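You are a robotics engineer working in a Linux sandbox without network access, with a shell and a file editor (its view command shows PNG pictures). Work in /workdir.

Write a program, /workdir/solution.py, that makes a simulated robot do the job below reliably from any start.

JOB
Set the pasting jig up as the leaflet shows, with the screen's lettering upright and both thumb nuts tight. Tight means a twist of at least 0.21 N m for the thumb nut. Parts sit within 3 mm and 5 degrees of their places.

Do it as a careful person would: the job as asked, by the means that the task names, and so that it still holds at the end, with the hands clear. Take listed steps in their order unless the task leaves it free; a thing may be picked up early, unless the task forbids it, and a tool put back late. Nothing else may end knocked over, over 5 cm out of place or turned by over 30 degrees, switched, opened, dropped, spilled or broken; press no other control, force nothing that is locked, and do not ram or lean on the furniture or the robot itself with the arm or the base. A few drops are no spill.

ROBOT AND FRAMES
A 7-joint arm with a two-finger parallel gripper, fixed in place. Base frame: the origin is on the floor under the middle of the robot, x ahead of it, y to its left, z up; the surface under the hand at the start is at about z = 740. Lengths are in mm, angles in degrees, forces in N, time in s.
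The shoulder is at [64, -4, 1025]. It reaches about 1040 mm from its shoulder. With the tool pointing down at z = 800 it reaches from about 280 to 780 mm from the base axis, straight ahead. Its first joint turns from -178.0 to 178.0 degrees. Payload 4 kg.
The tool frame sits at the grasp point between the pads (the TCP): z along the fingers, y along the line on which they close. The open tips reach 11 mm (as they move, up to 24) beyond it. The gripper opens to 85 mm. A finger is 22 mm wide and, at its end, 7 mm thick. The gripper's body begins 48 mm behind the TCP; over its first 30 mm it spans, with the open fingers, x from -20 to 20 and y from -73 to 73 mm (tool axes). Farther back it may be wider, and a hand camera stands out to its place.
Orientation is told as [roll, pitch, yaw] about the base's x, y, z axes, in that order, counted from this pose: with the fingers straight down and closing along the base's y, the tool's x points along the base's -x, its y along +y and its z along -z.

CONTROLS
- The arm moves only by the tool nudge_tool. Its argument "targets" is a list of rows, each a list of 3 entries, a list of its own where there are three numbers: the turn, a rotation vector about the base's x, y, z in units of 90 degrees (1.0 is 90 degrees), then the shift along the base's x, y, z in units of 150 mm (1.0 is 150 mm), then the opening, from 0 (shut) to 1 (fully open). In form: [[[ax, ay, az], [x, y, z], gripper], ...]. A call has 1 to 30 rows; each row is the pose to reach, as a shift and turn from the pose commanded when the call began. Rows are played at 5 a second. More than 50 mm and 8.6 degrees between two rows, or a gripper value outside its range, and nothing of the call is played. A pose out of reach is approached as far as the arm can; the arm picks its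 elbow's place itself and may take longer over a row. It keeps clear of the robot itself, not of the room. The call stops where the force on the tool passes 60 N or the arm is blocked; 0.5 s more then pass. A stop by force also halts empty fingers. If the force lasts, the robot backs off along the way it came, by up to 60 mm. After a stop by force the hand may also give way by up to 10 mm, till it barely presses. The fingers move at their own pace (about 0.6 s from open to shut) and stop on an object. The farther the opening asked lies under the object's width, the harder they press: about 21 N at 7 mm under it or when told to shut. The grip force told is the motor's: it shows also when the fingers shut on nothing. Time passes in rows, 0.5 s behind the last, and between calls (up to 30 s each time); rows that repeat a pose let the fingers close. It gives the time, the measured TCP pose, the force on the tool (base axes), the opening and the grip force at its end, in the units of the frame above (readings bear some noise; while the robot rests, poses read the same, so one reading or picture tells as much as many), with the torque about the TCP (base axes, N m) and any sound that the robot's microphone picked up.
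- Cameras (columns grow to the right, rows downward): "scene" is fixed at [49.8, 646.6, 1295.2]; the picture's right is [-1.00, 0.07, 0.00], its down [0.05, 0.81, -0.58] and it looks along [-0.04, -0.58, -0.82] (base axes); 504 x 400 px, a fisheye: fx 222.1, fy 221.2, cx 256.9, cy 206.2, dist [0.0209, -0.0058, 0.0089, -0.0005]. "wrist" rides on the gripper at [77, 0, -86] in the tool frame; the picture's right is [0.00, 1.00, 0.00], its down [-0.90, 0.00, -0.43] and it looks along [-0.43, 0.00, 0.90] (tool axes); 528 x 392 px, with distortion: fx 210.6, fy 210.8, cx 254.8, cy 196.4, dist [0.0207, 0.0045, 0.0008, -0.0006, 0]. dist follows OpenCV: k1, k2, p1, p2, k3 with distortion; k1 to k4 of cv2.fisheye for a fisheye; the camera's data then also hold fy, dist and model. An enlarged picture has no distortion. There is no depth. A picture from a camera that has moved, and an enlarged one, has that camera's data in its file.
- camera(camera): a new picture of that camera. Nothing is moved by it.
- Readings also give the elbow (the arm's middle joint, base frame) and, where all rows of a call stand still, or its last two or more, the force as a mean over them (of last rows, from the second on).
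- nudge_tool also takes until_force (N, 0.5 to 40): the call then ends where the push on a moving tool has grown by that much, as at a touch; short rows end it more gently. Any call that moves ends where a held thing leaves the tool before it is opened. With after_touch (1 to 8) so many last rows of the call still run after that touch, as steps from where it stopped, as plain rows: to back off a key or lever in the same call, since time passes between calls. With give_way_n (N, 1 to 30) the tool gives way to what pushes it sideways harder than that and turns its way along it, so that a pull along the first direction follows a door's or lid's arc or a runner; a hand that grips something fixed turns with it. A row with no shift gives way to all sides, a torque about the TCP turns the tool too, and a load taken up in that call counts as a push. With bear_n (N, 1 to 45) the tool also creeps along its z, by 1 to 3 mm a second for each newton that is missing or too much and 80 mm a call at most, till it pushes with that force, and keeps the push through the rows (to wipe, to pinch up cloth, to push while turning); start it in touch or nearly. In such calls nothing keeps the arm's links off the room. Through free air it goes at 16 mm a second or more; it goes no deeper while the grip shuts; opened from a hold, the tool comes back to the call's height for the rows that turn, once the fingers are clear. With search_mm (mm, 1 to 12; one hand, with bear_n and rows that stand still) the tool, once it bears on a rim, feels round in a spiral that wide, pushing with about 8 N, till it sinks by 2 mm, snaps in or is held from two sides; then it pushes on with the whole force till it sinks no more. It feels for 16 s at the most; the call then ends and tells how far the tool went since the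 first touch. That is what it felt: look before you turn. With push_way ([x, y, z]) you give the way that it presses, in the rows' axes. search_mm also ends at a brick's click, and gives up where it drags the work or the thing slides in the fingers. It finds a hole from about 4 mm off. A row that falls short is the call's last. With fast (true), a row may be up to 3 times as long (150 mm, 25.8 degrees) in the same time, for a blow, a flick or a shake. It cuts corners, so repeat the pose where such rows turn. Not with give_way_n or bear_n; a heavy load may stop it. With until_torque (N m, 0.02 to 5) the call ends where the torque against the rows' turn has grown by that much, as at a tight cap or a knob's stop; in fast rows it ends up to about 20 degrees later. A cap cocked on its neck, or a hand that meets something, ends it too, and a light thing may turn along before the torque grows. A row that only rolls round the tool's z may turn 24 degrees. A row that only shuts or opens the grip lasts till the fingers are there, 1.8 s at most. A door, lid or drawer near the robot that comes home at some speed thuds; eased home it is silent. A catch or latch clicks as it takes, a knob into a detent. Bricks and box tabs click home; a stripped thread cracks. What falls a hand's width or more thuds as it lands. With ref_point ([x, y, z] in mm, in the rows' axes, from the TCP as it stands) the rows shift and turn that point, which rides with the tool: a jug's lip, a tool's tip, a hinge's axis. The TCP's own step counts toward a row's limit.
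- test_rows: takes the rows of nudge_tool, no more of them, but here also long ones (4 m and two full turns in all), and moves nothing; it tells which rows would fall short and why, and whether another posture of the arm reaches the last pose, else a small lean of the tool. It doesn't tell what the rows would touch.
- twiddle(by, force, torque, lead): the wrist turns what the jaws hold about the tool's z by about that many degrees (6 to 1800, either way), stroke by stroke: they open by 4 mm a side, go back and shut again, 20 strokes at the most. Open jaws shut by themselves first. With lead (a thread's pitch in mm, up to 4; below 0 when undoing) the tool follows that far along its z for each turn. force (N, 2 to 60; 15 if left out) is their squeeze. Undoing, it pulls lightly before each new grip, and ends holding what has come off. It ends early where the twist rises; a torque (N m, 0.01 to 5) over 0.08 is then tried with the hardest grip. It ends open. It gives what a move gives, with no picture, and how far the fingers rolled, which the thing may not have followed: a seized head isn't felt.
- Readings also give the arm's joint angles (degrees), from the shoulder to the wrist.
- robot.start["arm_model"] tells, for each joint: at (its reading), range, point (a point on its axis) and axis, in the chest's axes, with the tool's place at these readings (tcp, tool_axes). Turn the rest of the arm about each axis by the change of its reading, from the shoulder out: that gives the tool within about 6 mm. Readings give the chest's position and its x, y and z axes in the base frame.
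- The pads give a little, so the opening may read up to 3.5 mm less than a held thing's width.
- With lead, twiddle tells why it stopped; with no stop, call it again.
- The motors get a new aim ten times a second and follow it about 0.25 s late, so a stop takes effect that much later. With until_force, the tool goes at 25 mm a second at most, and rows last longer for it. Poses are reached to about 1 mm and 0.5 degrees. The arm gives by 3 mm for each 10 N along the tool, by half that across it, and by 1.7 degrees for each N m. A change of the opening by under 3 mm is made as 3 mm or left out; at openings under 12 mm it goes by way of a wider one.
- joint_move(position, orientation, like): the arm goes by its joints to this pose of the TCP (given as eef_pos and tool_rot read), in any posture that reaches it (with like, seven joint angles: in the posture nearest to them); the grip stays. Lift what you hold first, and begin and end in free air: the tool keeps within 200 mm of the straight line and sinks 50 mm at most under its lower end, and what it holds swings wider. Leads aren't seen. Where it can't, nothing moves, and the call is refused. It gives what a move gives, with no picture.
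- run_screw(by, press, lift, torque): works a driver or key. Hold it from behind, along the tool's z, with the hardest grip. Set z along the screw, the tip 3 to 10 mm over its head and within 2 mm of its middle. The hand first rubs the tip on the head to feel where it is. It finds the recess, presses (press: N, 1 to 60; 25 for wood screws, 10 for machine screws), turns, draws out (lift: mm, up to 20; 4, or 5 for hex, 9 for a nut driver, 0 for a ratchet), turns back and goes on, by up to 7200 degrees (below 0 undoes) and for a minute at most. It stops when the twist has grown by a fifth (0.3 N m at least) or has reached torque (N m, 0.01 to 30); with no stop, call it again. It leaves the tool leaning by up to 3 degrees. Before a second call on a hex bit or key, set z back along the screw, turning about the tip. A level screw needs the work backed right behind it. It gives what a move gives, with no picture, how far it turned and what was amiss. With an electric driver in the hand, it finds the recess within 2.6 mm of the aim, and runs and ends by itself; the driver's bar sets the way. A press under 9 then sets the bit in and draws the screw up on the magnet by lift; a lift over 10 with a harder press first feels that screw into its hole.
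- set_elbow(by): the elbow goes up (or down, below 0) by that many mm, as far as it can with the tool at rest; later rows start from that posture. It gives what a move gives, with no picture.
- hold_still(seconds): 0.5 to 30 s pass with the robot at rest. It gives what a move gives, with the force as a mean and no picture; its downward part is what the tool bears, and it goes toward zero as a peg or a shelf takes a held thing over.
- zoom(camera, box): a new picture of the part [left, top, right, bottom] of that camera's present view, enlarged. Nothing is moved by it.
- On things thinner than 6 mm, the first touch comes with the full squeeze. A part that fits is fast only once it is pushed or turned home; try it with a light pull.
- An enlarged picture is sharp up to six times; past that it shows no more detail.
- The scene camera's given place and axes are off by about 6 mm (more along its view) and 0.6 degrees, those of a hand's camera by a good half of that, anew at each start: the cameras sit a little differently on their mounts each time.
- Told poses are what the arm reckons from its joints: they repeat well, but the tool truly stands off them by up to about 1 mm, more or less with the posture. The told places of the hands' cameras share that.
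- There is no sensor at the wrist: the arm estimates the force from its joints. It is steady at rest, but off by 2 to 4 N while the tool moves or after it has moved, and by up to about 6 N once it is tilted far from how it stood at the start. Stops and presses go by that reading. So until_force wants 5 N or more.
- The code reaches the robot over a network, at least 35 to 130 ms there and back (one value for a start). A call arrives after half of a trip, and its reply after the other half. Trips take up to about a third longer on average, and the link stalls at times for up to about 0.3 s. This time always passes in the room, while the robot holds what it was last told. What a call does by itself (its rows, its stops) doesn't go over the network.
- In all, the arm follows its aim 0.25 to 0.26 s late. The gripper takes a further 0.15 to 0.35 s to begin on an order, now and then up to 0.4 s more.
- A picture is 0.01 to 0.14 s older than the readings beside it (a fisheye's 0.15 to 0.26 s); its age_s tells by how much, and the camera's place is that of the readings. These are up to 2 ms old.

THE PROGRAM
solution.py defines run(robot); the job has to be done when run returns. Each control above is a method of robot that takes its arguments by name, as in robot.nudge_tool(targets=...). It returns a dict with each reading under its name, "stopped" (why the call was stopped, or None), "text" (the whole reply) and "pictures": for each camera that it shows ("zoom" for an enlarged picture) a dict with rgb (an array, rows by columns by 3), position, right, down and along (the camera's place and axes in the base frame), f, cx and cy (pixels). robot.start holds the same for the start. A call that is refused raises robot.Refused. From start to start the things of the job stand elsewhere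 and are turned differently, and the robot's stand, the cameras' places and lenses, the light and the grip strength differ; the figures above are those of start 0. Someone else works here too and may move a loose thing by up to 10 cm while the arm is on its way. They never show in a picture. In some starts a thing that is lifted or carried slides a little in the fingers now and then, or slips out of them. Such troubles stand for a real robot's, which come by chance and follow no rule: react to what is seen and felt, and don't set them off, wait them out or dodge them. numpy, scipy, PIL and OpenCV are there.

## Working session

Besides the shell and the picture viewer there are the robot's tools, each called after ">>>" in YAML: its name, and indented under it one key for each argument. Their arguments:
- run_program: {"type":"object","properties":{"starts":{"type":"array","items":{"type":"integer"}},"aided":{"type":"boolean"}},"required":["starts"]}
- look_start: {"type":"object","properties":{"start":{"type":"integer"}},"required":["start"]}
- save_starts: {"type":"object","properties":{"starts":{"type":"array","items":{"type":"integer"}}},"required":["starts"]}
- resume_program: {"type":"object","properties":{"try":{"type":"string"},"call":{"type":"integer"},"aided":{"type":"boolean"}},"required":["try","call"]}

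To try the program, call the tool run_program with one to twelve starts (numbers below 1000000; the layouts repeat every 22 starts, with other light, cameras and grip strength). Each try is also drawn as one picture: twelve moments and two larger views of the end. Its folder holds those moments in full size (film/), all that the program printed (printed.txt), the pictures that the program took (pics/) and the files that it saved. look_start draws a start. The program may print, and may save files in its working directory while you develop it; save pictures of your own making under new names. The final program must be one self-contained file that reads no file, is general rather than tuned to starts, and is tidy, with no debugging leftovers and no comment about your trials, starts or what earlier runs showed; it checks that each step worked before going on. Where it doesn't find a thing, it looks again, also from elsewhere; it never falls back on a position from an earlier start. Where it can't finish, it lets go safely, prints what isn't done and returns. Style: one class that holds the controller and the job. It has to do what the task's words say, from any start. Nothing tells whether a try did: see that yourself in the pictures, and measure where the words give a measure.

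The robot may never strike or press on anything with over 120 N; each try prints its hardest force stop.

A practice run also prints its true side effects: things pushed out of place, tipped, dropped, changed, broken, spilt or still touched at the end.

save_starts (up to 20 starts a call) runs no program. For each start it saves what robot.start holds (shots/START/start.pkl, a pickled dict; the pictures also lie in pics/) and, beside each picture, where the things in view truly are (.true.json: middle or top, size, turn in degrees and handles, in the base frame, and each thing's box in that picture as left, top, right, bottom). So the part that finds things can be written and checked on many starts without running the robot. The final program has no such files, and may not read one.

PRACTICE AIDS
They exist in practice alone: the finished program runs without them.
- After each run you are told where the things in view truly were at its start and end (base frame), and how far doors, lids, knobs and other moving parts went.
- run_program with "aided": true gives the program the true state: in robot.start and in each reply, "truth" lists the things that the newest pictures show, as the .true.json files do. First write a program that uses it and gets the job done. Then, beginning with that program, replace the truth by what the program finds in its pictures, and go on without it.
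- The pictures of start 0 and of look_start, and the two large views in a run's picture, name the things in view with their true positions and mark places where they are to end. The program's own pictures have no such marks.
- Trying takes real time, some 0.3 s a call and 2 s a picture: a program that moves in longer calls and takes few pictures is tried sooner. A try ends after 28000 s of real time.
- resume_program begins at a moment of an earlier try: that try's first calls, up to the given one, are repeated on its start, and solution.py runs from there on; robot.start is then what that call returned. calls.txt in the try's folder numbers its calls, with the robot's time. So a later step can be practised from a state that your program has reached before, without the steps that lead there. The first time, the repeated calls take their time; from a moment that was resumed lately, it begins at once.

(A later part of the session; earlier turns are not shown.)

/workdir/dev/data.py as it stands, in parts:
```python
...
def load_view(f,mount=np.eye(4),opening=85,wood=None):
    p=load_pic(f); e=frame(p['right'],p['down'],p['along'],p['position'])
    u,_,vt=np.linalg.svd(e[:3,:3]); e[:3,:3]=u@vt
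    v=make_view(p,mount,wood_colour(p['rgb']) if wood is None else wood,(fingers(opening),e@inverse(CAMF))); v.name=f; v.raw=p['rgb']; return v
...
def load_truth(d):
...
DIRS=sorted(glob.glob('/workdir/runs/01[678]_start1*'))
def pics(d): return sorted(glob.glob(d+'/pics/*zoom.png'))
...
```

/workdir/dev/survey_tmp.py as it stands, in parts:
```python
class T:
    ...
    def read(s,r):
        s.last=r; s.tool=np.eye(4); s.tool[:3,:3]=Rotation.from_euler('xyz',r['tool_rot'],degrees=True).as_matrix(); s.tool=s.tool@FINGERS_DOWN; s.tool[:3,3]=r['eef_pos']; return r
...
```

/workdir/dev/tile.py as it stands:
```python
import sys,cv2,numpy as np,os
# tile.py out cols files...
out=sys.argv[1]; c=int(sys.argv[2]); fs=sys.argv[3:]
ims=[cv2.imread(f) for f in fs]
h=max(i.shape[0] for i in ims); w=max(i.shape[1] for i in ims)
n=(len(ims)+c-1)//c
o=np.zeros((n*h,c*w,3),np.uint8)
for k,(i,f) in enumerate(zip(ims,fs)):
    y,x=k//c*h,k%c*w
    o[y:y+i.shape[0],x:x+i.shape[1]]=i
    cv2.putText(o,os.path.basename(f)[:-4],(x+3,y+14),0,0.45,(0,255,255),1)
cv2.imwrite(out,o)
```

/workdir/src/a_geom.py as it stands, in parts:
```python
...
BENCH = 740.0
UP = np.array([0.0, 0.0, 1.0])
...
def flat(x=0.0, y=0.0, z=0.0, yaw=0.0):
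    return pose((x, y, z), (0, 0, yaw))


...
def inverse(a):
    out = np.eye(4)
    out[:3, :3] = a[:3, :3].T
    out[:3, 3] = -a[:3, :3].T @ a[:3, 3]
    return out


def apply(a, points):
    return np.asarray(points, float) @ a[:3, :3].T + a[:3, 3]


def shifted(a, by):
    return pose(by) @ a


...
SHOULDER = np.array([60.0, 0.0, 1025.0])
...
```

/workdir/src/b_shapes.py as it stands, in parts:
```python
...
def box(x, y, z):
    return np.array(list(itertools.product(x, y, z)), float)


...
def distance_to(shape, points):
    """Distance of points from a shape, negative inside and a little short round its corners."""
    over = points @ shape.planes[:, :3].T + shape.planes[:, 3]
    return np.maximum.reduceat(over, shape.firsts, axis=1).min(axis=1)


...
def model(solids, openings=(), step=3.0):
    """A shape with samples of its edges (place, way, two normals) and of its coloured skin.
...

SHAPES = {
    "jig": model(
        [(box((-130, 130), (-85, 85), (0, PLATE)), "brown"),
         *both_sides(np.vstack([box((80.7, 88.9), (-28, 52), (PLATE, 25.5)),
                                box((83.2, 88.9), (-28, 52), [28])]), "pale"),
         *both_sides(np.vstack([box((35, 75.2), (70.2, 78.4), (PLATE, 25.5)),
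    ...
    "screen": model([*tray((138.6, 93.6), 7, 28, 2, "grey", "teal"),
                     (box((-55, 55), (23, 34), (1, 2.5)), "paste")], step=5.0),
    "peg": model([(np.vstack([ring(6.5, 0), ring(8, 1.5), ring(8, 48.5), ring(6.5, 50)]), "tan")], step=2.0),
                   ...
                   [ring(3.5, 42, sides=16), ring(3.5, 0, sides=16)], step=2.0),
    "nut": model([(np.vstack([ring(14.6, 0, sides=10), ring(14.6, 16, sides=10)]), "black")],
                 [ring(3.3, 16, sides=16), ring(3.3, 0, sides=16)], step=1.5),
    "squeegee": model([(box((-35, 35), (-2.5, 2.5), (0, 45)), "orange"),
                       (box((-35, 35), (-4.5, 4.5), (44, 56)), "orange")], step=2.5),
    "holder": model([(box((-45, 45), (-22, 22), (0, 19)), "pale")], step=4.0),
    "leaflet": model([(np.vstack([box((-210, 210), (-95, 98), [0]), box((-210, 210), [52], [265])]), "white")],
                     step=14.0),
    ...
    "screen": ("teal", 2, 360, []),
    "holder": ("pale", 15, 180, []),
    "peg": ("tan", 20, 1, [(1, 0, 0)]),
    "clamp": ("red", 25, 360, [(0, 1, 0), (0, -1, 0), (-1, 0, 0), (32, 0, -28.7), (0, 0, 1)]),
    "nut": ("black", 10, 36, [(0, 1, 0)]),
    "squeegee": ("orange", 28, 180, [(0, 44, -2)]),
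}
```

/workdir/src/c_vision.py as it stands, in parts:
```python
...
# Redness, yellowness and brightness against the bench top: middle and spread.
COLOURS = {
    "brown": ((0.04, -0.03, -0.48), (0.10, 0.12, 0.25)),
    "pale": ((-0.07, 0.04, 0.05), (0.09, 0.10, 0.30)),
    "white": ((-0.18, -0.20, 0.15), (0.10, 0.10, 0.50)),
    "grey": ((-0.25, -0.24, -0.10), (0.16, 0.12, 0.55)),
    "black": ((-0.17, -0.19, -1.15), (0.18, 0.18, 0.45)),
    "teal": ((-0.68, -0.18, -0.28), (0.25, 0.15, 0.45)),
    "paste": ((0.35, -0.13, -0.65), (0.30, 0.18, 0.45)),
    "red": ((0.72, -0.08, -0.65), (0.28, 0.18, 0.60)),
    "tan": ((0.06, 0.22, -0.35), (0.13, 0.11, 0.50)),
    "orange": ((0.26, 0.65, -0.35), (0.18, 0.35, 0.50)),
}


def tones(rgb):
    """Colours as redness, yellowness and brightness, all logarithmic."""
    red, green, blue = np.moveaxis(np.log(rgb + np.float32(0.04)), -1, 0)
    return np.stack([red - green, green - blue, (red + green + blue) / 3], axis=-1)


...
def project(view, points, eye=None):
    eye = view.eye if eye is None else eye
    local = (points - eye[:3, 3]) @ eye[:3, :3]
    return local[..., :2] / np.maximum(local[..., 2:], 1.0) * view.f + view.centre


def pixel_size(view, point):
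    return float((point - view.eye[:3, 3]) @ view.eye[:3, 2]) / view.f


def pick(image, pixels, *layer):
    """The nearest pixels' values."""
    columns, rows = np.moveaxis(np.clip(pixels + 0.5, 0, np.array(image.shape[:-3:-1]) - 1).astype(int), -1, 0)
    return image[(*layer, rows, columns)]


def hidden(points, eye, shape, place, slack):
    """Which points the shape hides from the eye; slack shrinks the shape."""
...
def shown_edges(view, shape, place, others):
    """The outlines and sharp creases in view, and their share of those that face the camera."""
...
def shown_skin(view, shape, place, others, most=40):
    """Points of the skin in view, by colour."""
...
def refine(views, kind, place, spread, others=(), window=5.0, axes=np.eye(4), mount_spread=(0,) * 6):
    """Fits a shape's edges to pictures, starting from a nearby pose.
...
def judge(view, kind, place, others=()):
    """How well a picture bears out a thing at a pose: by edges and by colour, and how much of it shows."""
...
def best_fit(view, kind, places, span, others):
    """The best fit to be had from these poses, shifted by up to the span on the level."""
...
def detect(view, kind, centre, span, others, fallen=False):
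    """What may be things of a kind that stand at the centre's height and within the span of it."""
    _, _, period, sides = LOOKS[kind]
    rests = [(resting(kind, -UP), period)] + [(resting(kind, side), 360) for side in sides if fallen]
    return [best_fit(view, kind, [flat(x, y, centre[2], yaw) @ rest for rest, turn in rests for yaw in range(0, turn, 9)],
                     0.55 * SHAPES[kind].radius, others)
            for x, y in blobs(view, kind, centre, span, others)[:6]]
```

View /workdir/view/t_peg.png

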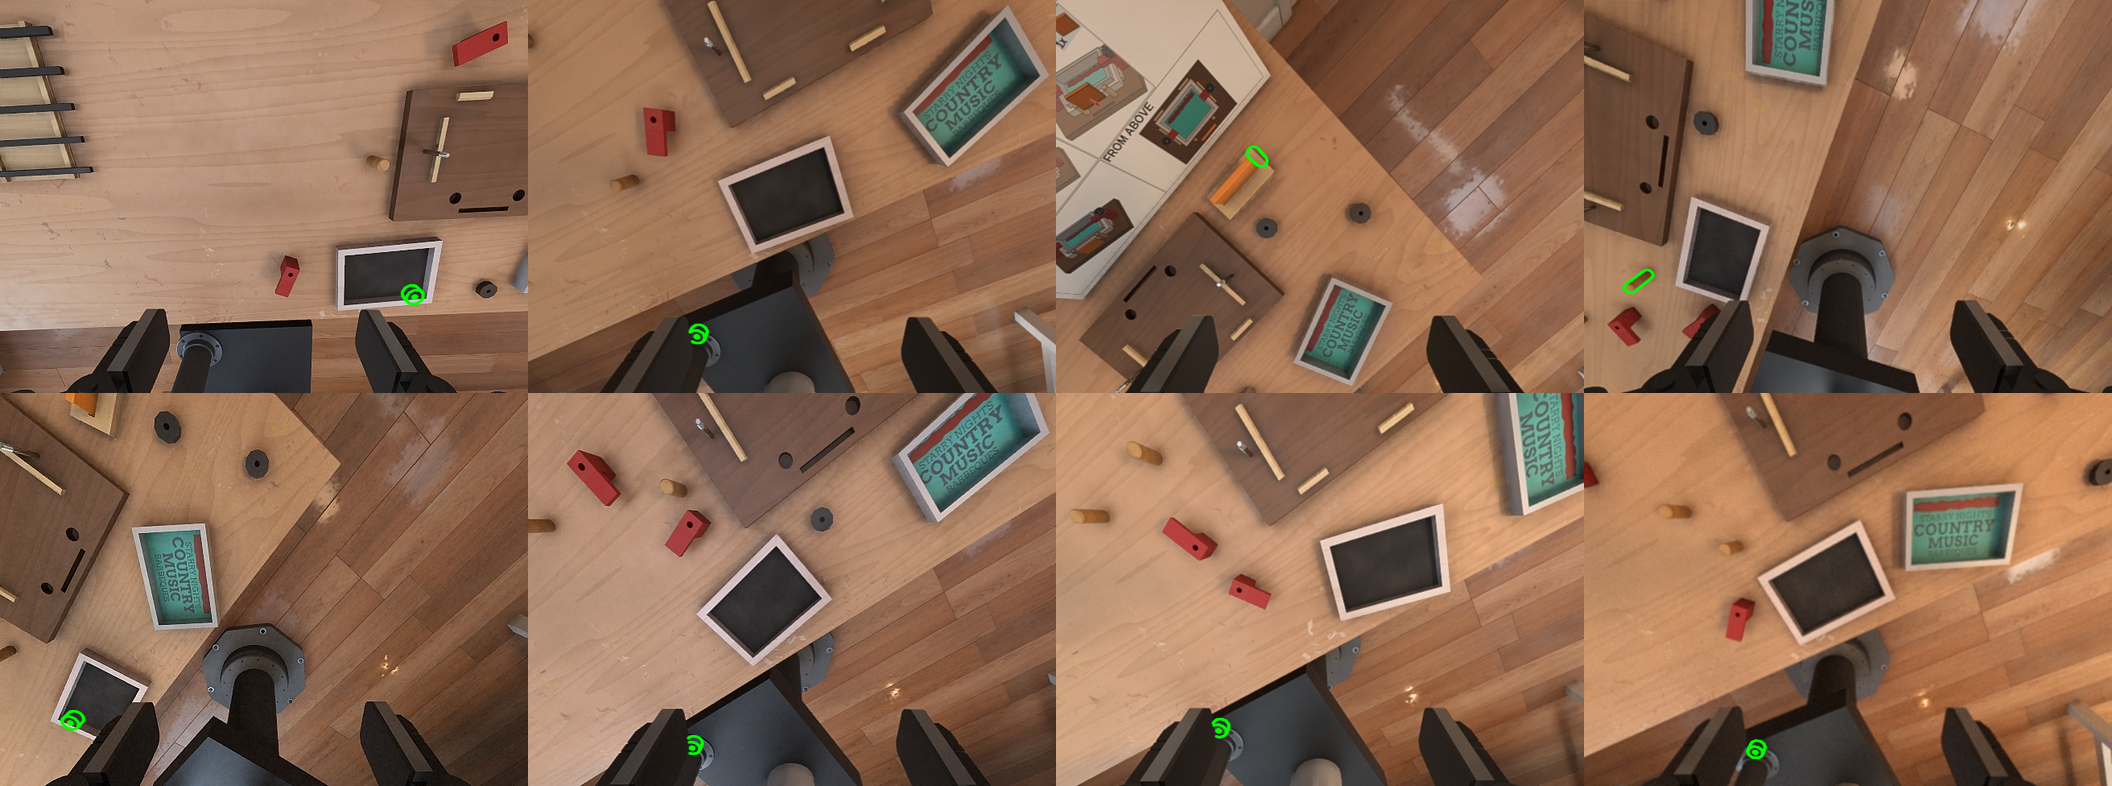

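View /workdir/view/t_leaflet.png

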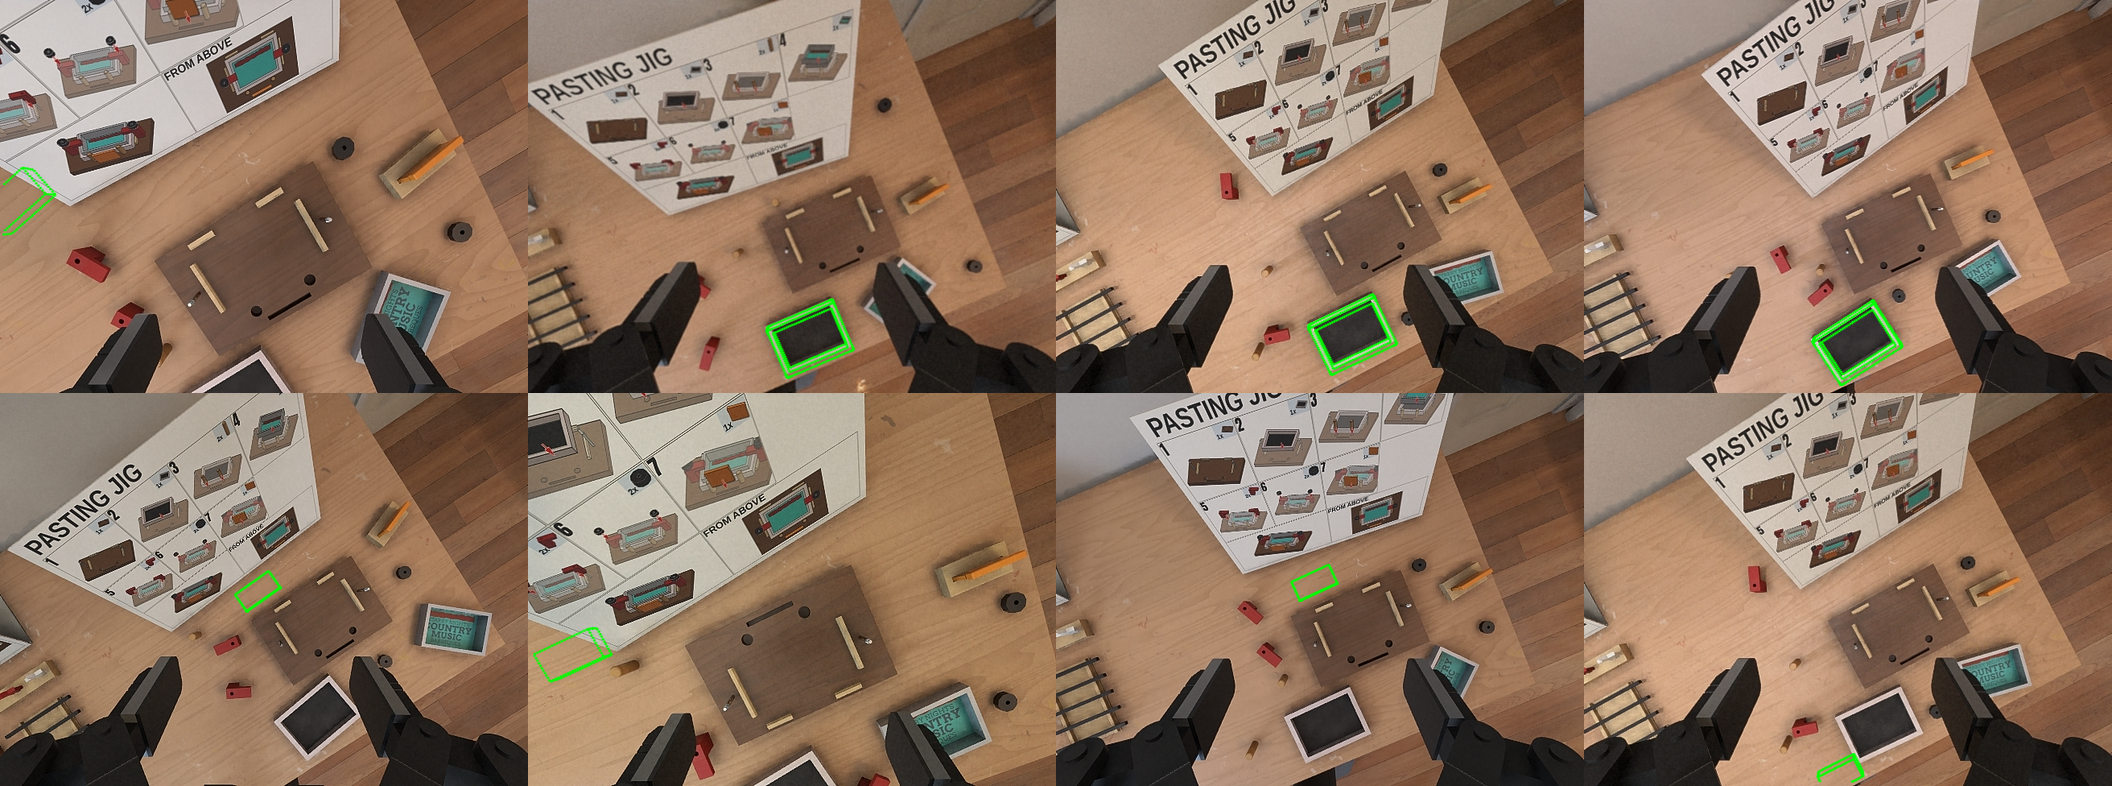

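```bash
cd /workdir && cat > dev/t2.py <<'EOF'
exec(open('/workdir/dev/data.py').read())
import collections
cal=pickle.load(open('dev/cal.pkl','rb'))
S=collections.defaultdict(list); bead=[]
for d in DIRS:
    tr=load_truth(d); M,wood=cal[d]; th=[Record(kind=k,pose=T) for k,T in tr]
    for f in pics(d)[2:11]:
        v=load_view(f,M,wood=wood)
        for t in th:
            oth=[o for o in th if o is not t]; s=SHAPES[t.kind]
            if shown_edges(v,s,t.pose,oth)[1]<.6: continue
            P=refine([v],t.kind,t.pose,(2,2,1,0,0,1),oth,4)[0]
            for c,p in shown_skin(v,s,P,oth).items():
                u=project(v,apply(P,p)); S[t.kind,c].extend(np.stack([pick(v.tones[...,i],u) for i in range(3)],1))
            if t.kind=='screen':
                g=np.array([[x,y,2.] for x in np.arange(-40,41,4) for y in np.arange(15,40,1.)]); ok=~hidden(apply(P,g),v.eye[:3,3],s,P,1)
                r=pick(v.tones[...,0],project(v,apply(P,g))); r[~ok]=np.nan; bead.append(r.reshape(21,-1))
for k,v in sorted(S.items()): print(k,len(v),*[np.percentile(np.array(v)[:,i],[8,25,50,75,92]) for i in range(3)])
print(np.nanmedian(np.vstack(bead),0))
EOF
python dev/t2.py
```

```text
('chalkboard', 'black') 5069 [-0.2  -0.18 -0.17 -0.15 -0.13] [-0.26 -0.24 -0.21 -0.19 -0.17] [-1.2  -1.07 -0.99 -0.91 -0.81]
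('chalkboard', 'white') 5080 [-0.19 -0.16 -0.12 -0.07  0.01] [-0.26 -0.23 -0.2  -0.15 -0.07] [-0.8  -0.55 -0.18  0.15  0.34]
('clamp', 'red') 7600 [0.24 0.45 0.65 0.77 0.95] [-0.22 -0.17 -0.08 -0.    0.07] [-1.3  -1.01 -0.65 -0.47 -0.33]
('holder', 'pale') 3072 [-0.06 -0.03 -0.    0.03  0.08] [0.01 0.04 0.07 0.1  0.17] [-0.64 -0.47 -0.28 -0.1   0.02]
('jig', 'brown') 6880 [-0.02  0.02  0.05  0.08  0.11] [-0.1  -0.06 -0.02  0.02  0.06] [-0.73 -0.6  -0.5  -0.42 -0.33]
('jig', 'pale') 6880 [-0.11 -0.09 -0.06 -0.02  0.01] [-0.05 -0.02  0.01  0.05  0.08] [-0.58 -0.37 -0.15  0.03  0.16]
('leaflet', 'white') 120 [-0.24 -0.22 -0.18 -0.12  0.03] [-0.23 -0.22 -0.18 -0.13 -0.05] [-0.67 -0.2   0.18  0.31  0.51]
('nut', 'black') 8280 [-0.17 -0.1  -0.03  0.03  0.07] [-0.22 -0.15 -0.07 -0.01  0.05] [-1.2  -0.93 -0.74 -0.59 -0.43]
('peg', 'tan') 8879 [-0.    0.02  0.07  0.15  0.2 ] [0.04 0.08 0.14 0.24 0.35] [-0.83 -0.62 -0.39 -0.17 -0.01]
('screen', 'grey') 4680 [-0.48 -0.36 -0.22 -0.14 -0.05] [-0.29 -0.25 -0.21 -0.16 -0.1 ] [-0.83 -0.6  -0.27  0.04  0.21]
('screen', 'paste') 3589 [-0.3  -0.04  0.19  0.35  0.49] [-0.24 -0.21 -0.16 -0.12 -0.09] [-0.89 -0.73 -0.6  -0.44 -0.19]
('screen', 'teal') 4605 [-0.79 -0.73 -0.67 -0.6  -0.46] [-0.24 -0.22 -0.19 -0.16 -0.13] [-0.64 -0.39 -0.28 -0.19 -0.1 ]
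('squeegee', 'orange') 2412 [0.13 0.2  0.24 0.28 0.34] [0.25 0.34 0.45 0.56 0.7 ] [-0.81 -0.64 -0.44 -0.27 -0.13]
[-0.71 -0.7  -0.7  -0.7  -0.68 -0.64 -0.57 -0.47 -0.33 -0.17 -0.01  0.15  0.28  0.36  0.39  0.41  0.39  0.34  0.23  0.07 -0.1  -0.24 -0.37 -0.46 -0.48]
```

```bash
cd /workdir && python - <<'EOF'
s=open('/workdir/src/b_shapes.py').read()
s=s.replace('''    "holder": ("pale", 15, 180, []),\n''','').replace('(box((-55, 55), (23, 34), (1, 2.5)), "paste")','(box((-52, 52), (27, 33), (1, 2.5)), "paste")')
s=s.replace('''sides=10)]), "black")]''','''sides=10)]), "soot")]''').replace('"nut": ("black"','"nut": ("soot"')
open('/workdir/src/b_shapes.py','w').write(s)
s=open('/workdir/src/c_vision.py').read()
a=s.index("COLOURS = {"); b=s.index("def tones")
s=s[:a]+'''COLOURS = {
    "brown": ((0.05, -0.02, -0.52), (0.10, 0.12, 0.28)),
    "pale": ((-0.06, 0.02, -0.05), (0.10, 0.10, 0.35)),
    "white": ((-0.15, -0.20, 0.00), (0.11, 0.11, 0.65)),
    "grey": ((-0.27, -0.22, -0.20), (0.22, 0.13, 0.60)),
    "black": ((-0.17, -0.21, -1.10), (0.15, 0.15, 0.45)),
    "soot": ((-0.10, -0.13, -1.00), (0.16, 0.16, 0.45)),
    "teal": ((-0.68, -0.19, -0.32), (0.25, 0.15, 0.45)),
    "paste": ((0.42, -0.14, -0.70), (0.35, 0.18, 0.50)),
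    "red": ((0.75, -0.08, -0.80), (0.36, 0.20, 0.65)),
    "tan": ((0.08, 0.21, -0.40), (0.14, 0.13, 0.55)),
    "orange": ((0.27, 0.62, -0.42), (0.17, 0.33, 0.50)),
}


'''+s[b:]
s=s.replace("others)[:6]]","others)[:9]]")
s+='''

def middle(thing):
    return apply(thing.pose, SHAPES[thing.kind].centre)


def gap_to(things, points):
    """The distance of each point from the nearest of the things or the bench."""
    return np.min([points[:, 2] - BENCH,
                   *(distance_to(SHAPES[t.kind], apply(inverse(t.pose), points)) for t in things)], axis=0)


def fits_among(thing, others):
    """Whether a thing rests on something and takes up no room that another one fills."""
    shape = SHAPES[thing.kind]
    body = apply(thing.pose, np.vstack([shape.corners, *(points[:100] for points in shape.skin.values())]))
    footprint = body * [1, 1, 0] + UP * (body[:, 2].min() + 1)
    return (-4 < gap_to(others, body).min() < 7
            and all(np.mean(distance_to(SHAPES[t.kind], apply(inverse(t.pose), footprint)) < 0) < 0.1 for t in others))


def convincing(thing):
    return thing.edges > 0.68 and thing.colour > 0.3 and thing.share > 0.3


def identify(views, kind, centre, span, others, fallen=False):
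    """Things of a kind that all the pictures agree on, the most certain first."""
    guesses = [guess for view in views for guess in detect(view, kind, centre, span, others, fallen)
               if guess.edges > 0.55 and guess.colour > 0.2 and guess.share > 0.25]
    found = []
    for guess in sorted(guesses, key=lambda thing: -thing.merit * thing.edges * thing.share):
        if fits_among(guess, others) and all(np.linalg.norm(middle(guess) - middle(t)) > 5 for t in found):
            place = refine(views, kind, guess.pose, (4, 4, 1, 0, 0, 3), others, 4.0)[0]
            verdicts = [judge(view, kind, place, others) for view in views]
            weights = [1e-12 + verdict.share ** 2 / pixel_size(view, middle(guess)) ** 2
                       for view, verdict in zip(views, verdicts)]
            edges, colour = np.average([(v.edges, v.colour) for v in verdicts], axis=0, weights=weights)
            found.append(Record(kind=kind, pose=place, edges=edges, colour=colour, merit=np.sqrt(edges * colour),
                                share=max(verdict.share for verdict in verdicts)))
    distinct = []
    for thing in sorted(filter(convincing, found), key=lambda thing: -thing.merit * thing.edges ** 2):
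        if all(np.linalg.norm(middle(thing) - middle(t)) > SHAPES[kind].radius * 0.7 for t in distinct):
            distinct.append(thing)
    return distinct
'''
open('/workdir/src/c_vision.py','w').write(s)
EOF
cat > dev/t7.py <<'EOF'
exec(open('/workdir/dev/data.py').read())
cal=pickle.load(open('dev/cal.pkl','rb')); part=int(sys.argv[1])
for d in DIRS[part::2]:
    tr=load_truth(d); M,wood=cal[d]; f=pics(d); J=[T for k,T in tr if k=='jig'][0]; t0=time.time()
    vs=[load_view(g,M,wood=wood) for g in f[5:11]]
    known=[Record(kind='jig',pose=J)]
    F=J if J[:3,1]@(J[:3,3]-SHOULDER)>0 else J@flat(yaw=180)
    known.append(best_fit(load_view(f[11],M,wood=wood),'leaflet',[F@flat(0,250,0,y) for y in range(-28,29,7)],220,known))
    msg=''
    for kind,n in (('screen',1),('chalkboard',1),('squeegee',1),('clamp',2),('nut',2),('peg',2)):
        ts=identify(vs,kind,J[:3,3]+UP*(5 if kind=='squeegee' else 0),480,known)
        for i,t in enumerate(ts):
            e=min([np.linalg.norm(middle(t)-apply(T,SHAPES[k].centre)) for k,T in tr if k==kind]+[99])
            if i>=n or e>3.5 or t.edges<.85 or t.colour<.5: msg+=' | %s%s e%.1f (%.2f %.2f %.2f)'%('EXTRA ' if i>=n else '',kind,e,t.edges,t.colour,t.share)
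        if len(ts)<n: msg+=' | MISSING '+kind
        known+=ts[:n]
        if kind=='squeegee' and ts: known.append(Record(kind='holder',pose=shifted(ts[0].pose,-5*UP)))
    print(d[-3:],round(time.time()-t0),msg,flush=True)
EOF
export OMP_NUM_THREADS=1; (python dev/t7.py 0 >/tmp/a.txt &  python dev/t7.py 1 ; wait; cat /tmp/a.txt)
```

```text
101 8  | squeegee e1.8 (0.83 0.72 1.00)
103 8  | screen e2.1 (0.73 0.78 1.00) | chalkboard e2.7 (0.79 0.87 1.00) | squeegee e1.7 (0.70 0.58 1.00) | clamp e4.1 (0.78 0.63 1.00) | clamp e3.5 (0.77 0.67 1.00) | nut e1.6 (0.73 0.66 1.00) | nut e2.2 (0.72 0.65 1.00) | peg e3.8 (0.84 0.64 1.00) | MISSING peg
105 8  | screen e1.5 (0.82 0.81 1.00) | squeegee e1.0 (0.72 0.60 1.00) | clamp e4.1 (0.92 0.71 1.00) | clamp e3.4 (0.85 0.73 1.00) | nut e2.4 (0.80 0.70 1.00) | nut e4.1 (0.78 0.75 1.00)
107 8  | squeegee e1.2 (0.81 0.57 1.00)
109 9  | chalkboard e1.7 (0.84 0.86 1.00) | MISSING squeegee | EXTRA nut e99.0 (0.68 0.31 1.00) | peg e1.0 (0.77 0.76 1.00)
111 8  | squeegee e2.7 (0.83 0.61 1.00) | EXTRA peg e99.0 (0.79 0.67 0.94)
113 8  | screen e1.0 (0.84 0.80 1.00) | squeegee e1.2 (0.79 0.73 1.00) | clamp e1.2 (0.79 0.73 1.00) | nut e2.0 (0.80 0.69 1.00) | EXTRA nut e99.0 (0.75 0.34 1.00) | EXTRA nut e99.0 (0.68 0.37 1.00) | peg e2.7 (0.84 0.59 1.00) | peg e1.8 (0.77 0.66 1.00)
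115 8  | screen e1.6 (0.84 0.83 1.00) | squeegee e1.9 (0.74 0.61 1.00) | EXTRA peg e99.0 (0.71 0.44 1.00)
117 9  | MISSING squeegee | clamp e2.3 (0.84 0.78 1.00) | peg e3.7 (0.93 0.48 1.00)
119 9  | MISSING squeegee | nut e1.2 (0.93 0.48 1.00) | nut e99.0 (0.71 0.60 1.00)
121 9  | squeegee e2.1 (0.83 0.61 1.00)
100 8  | squeegee e1.0 (0.77 0.61 1.00) | EXTRA peg e99.0 (0.73 0.87 0.33)
102 9  | squeegee e1.2 (0.83 0.65 1.00) | EXTRA nut e99.0 (0.72 0.50 1.00)
104 8  | screen e0.7 (0.81 0.79 1.00) | squeegee e2.4 (0.80 0.72 1.00) | nut e0.9 (0.84 0.72 1.00) | EXTRA nut e99.0 (0.72 0.42 0.71)
106 7  | squeegee e2.4 (0.84 0.61 1.00) | nut e0.7 (0.83 0.58 1.00)
108 10  | squeegee e1.5 (0.85 0.74 1.00) | nut e1.8 (0.84 0.53 1.00) | peg e3.0 (0.84 0.65 1.00) | peg e99.0 (0.71 0.85 1.00)
110 8 
112 8  | MISSING squeegee
114 8  | squeegee e0.7 (0.75 0.63 1.00) | clamp e3.6 (0.85 0.76 1.00) | nut e1.9 (0.81 0.65 1.00)
116 8  | squeegee e2.3 (0.77 0.67 1.00) | nut e1.7 (0.87 0.48 1.00) | peg e1.7 (0.85 0.83 1.00)
118 8  | squeegee e1.4 (0.80 0.63 1.00)
120 9  | squeegee e2.6 (0.81 0.37 1.00) | peg e1.9 (0.95 0.48 1.00)
```

```bash
cd /workdir && python - <<'EOF'
s=open('/workdir/src/b_shapes.py').read()
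a=s.index('    "squeegee": model('); b=s.index('    "leaflet": model')
s=s[:a]+'''    "squeegee": model(SQUEEGEE, step=2.5),
    "holder": model([HOLDER], step=4.0),
    "squeegee in its holder": model([HOLDER, *((c + UP * HOLDER_FLOOR, colour) for c, colour in SQUEEGEE)]),
'''+s[b:]
s=s.replace('''
SHAPES = {''','''SQUEEGEE = [(box((-35, 35), (-2.5, 2.5), (0, 45)), "orange"), (box((-35, 35), (-4.5, 4.5), (44, 56)), "orange")]
HOLDER, HOLDER_FLOOR = (box((-45, 45), (-22, 22), (0, 19)), "pale"), 5.0

SHAPES = {''')
s=s.replace('''    "squeegee": ("orange", 28, 180, [(0, 44, -2)]),''','''    "squeegee": ("orange", 10, 180, [(0, 44, -2)]),
    "squeegee in its holder": ("orange", 40, 180, []),''')
open('/workdir/src/b_shapes.py','w').write(s)
s=open('/workdir/src/c_vision.py').read()
s=s.replace('''            verdicts = [judge(view, kind, place, others) for view in views]
''','''            verdicts = [judge(view, kind, refine([view], kind, place, (1, 1, 1, 0, 0, 0), others, 3.0)[0], others)
                        for view in views]
''')
open('/workdir/src/c_vision.py','w').write(s)
s=open('/workdir/dev/t7.py').read()
s=s.replace("('squeegee',1)","('squeegee in its holder',1)").replace("J[:3,3]+UP*(5 if kind=='squeegee' else 0)","J[:3,3]").replace("for k,T in tr if k==kind]+[99])","for k,T in tr if k==kind.split()[0]]+[99])").replace("e>3.5","e>4.5")
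open('/workdir/dev/t7.py','w').write(s)
EOF
export OMP_NUM_THREADS=1; (python dev/t7.py 0 >/tmp/a.txt &  python dev/t7.py 1 ; wait; cat /tmp/a.txt); python dev/tile.py view/t.png 3 $(ls runs/018_start119/pics/*zoom.png | sed -n 6,11p) $(ls runs/017_start108/pics/*zoom.png | sed -n 8,10p)
```

```text
101 9 
103 9  | chalkboard e2.7 (0.84 0.89 1.00) | peg e6.7 (1.00 0.69 1.00)
105 8  | squeegee in its holder e2.8 (0.75 0.76 1.00) | nut e2.4 (0.84 0.67 1.00) | nut e4.1 (0.79 0.75 1.00) | EXTRA peg e99.0 (0.70 0.34 1.00)
107 10  | squeegee in its holder e3.1 (0.83 0.70 1.00)
109 11  | EXTRA clamp e28.3 (0.71 0.65 1.00)
111 9  | EXTRA peg e99.0 (0.82 0.67 0.94)
113 9  | EXTRA nut e99.0 (0.76 0.34 1.00) | EXTRA nut e99.0 (0.71 0.39 1.00)
115 9  | squeegee in its holder e2.9 (0.76 0.70 1.00) | EXTRA peg e99.0 (0.72 0.44 1.00)
117 9  | squeegee in its holder e3.1 (0.79 0.82 1.00) | peg e3.7 (0.96 0.49 1.00)
119 9  | squeegee in its holder e3.5 (0.78 0.79 1.00) | nut e1.2 (0.94 0.50 1.00) | nut e99.0 (0.71 0.61 1.00)
121 9  | squeegee in its holder e2.5 (0.81 0.75 1.00)
100 9  | EXTRA peg e99.0 (0.70 0.87 0.34)
102 10  | nut e1.4 (0.92 0.50 1.00) | EXTRA nut e99.0 (0.73 0.50 1.00)
104 8  | squeegee in its holder e4.8 (0.86 0.73 1.00) | EXTRA nut e99.0 (0.71 0.44 0.71)
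106 9  | squeegee in its holder e4.5 (0.95 0.79 1.00) | EXTRA clamp e28.5 (0.69 0.67 1.00)
108 11  | peg e99.0 (0.71 0.85 1.00)
110 9  | squeegee in its holder e3.0 (0.84 0.80 1.00)
112 9  | squeegee in its holder e3.9 (0.81 0.66 1.00) | EXTRA peg e99.0 (0.69 0.66 1.00)
114 9  | squeegee in its holder e2.5 (0.77 0.70 1.00) | nut e1.9 (0.80 0.66 1.00)
116 8 
118 9 
120 9 
```

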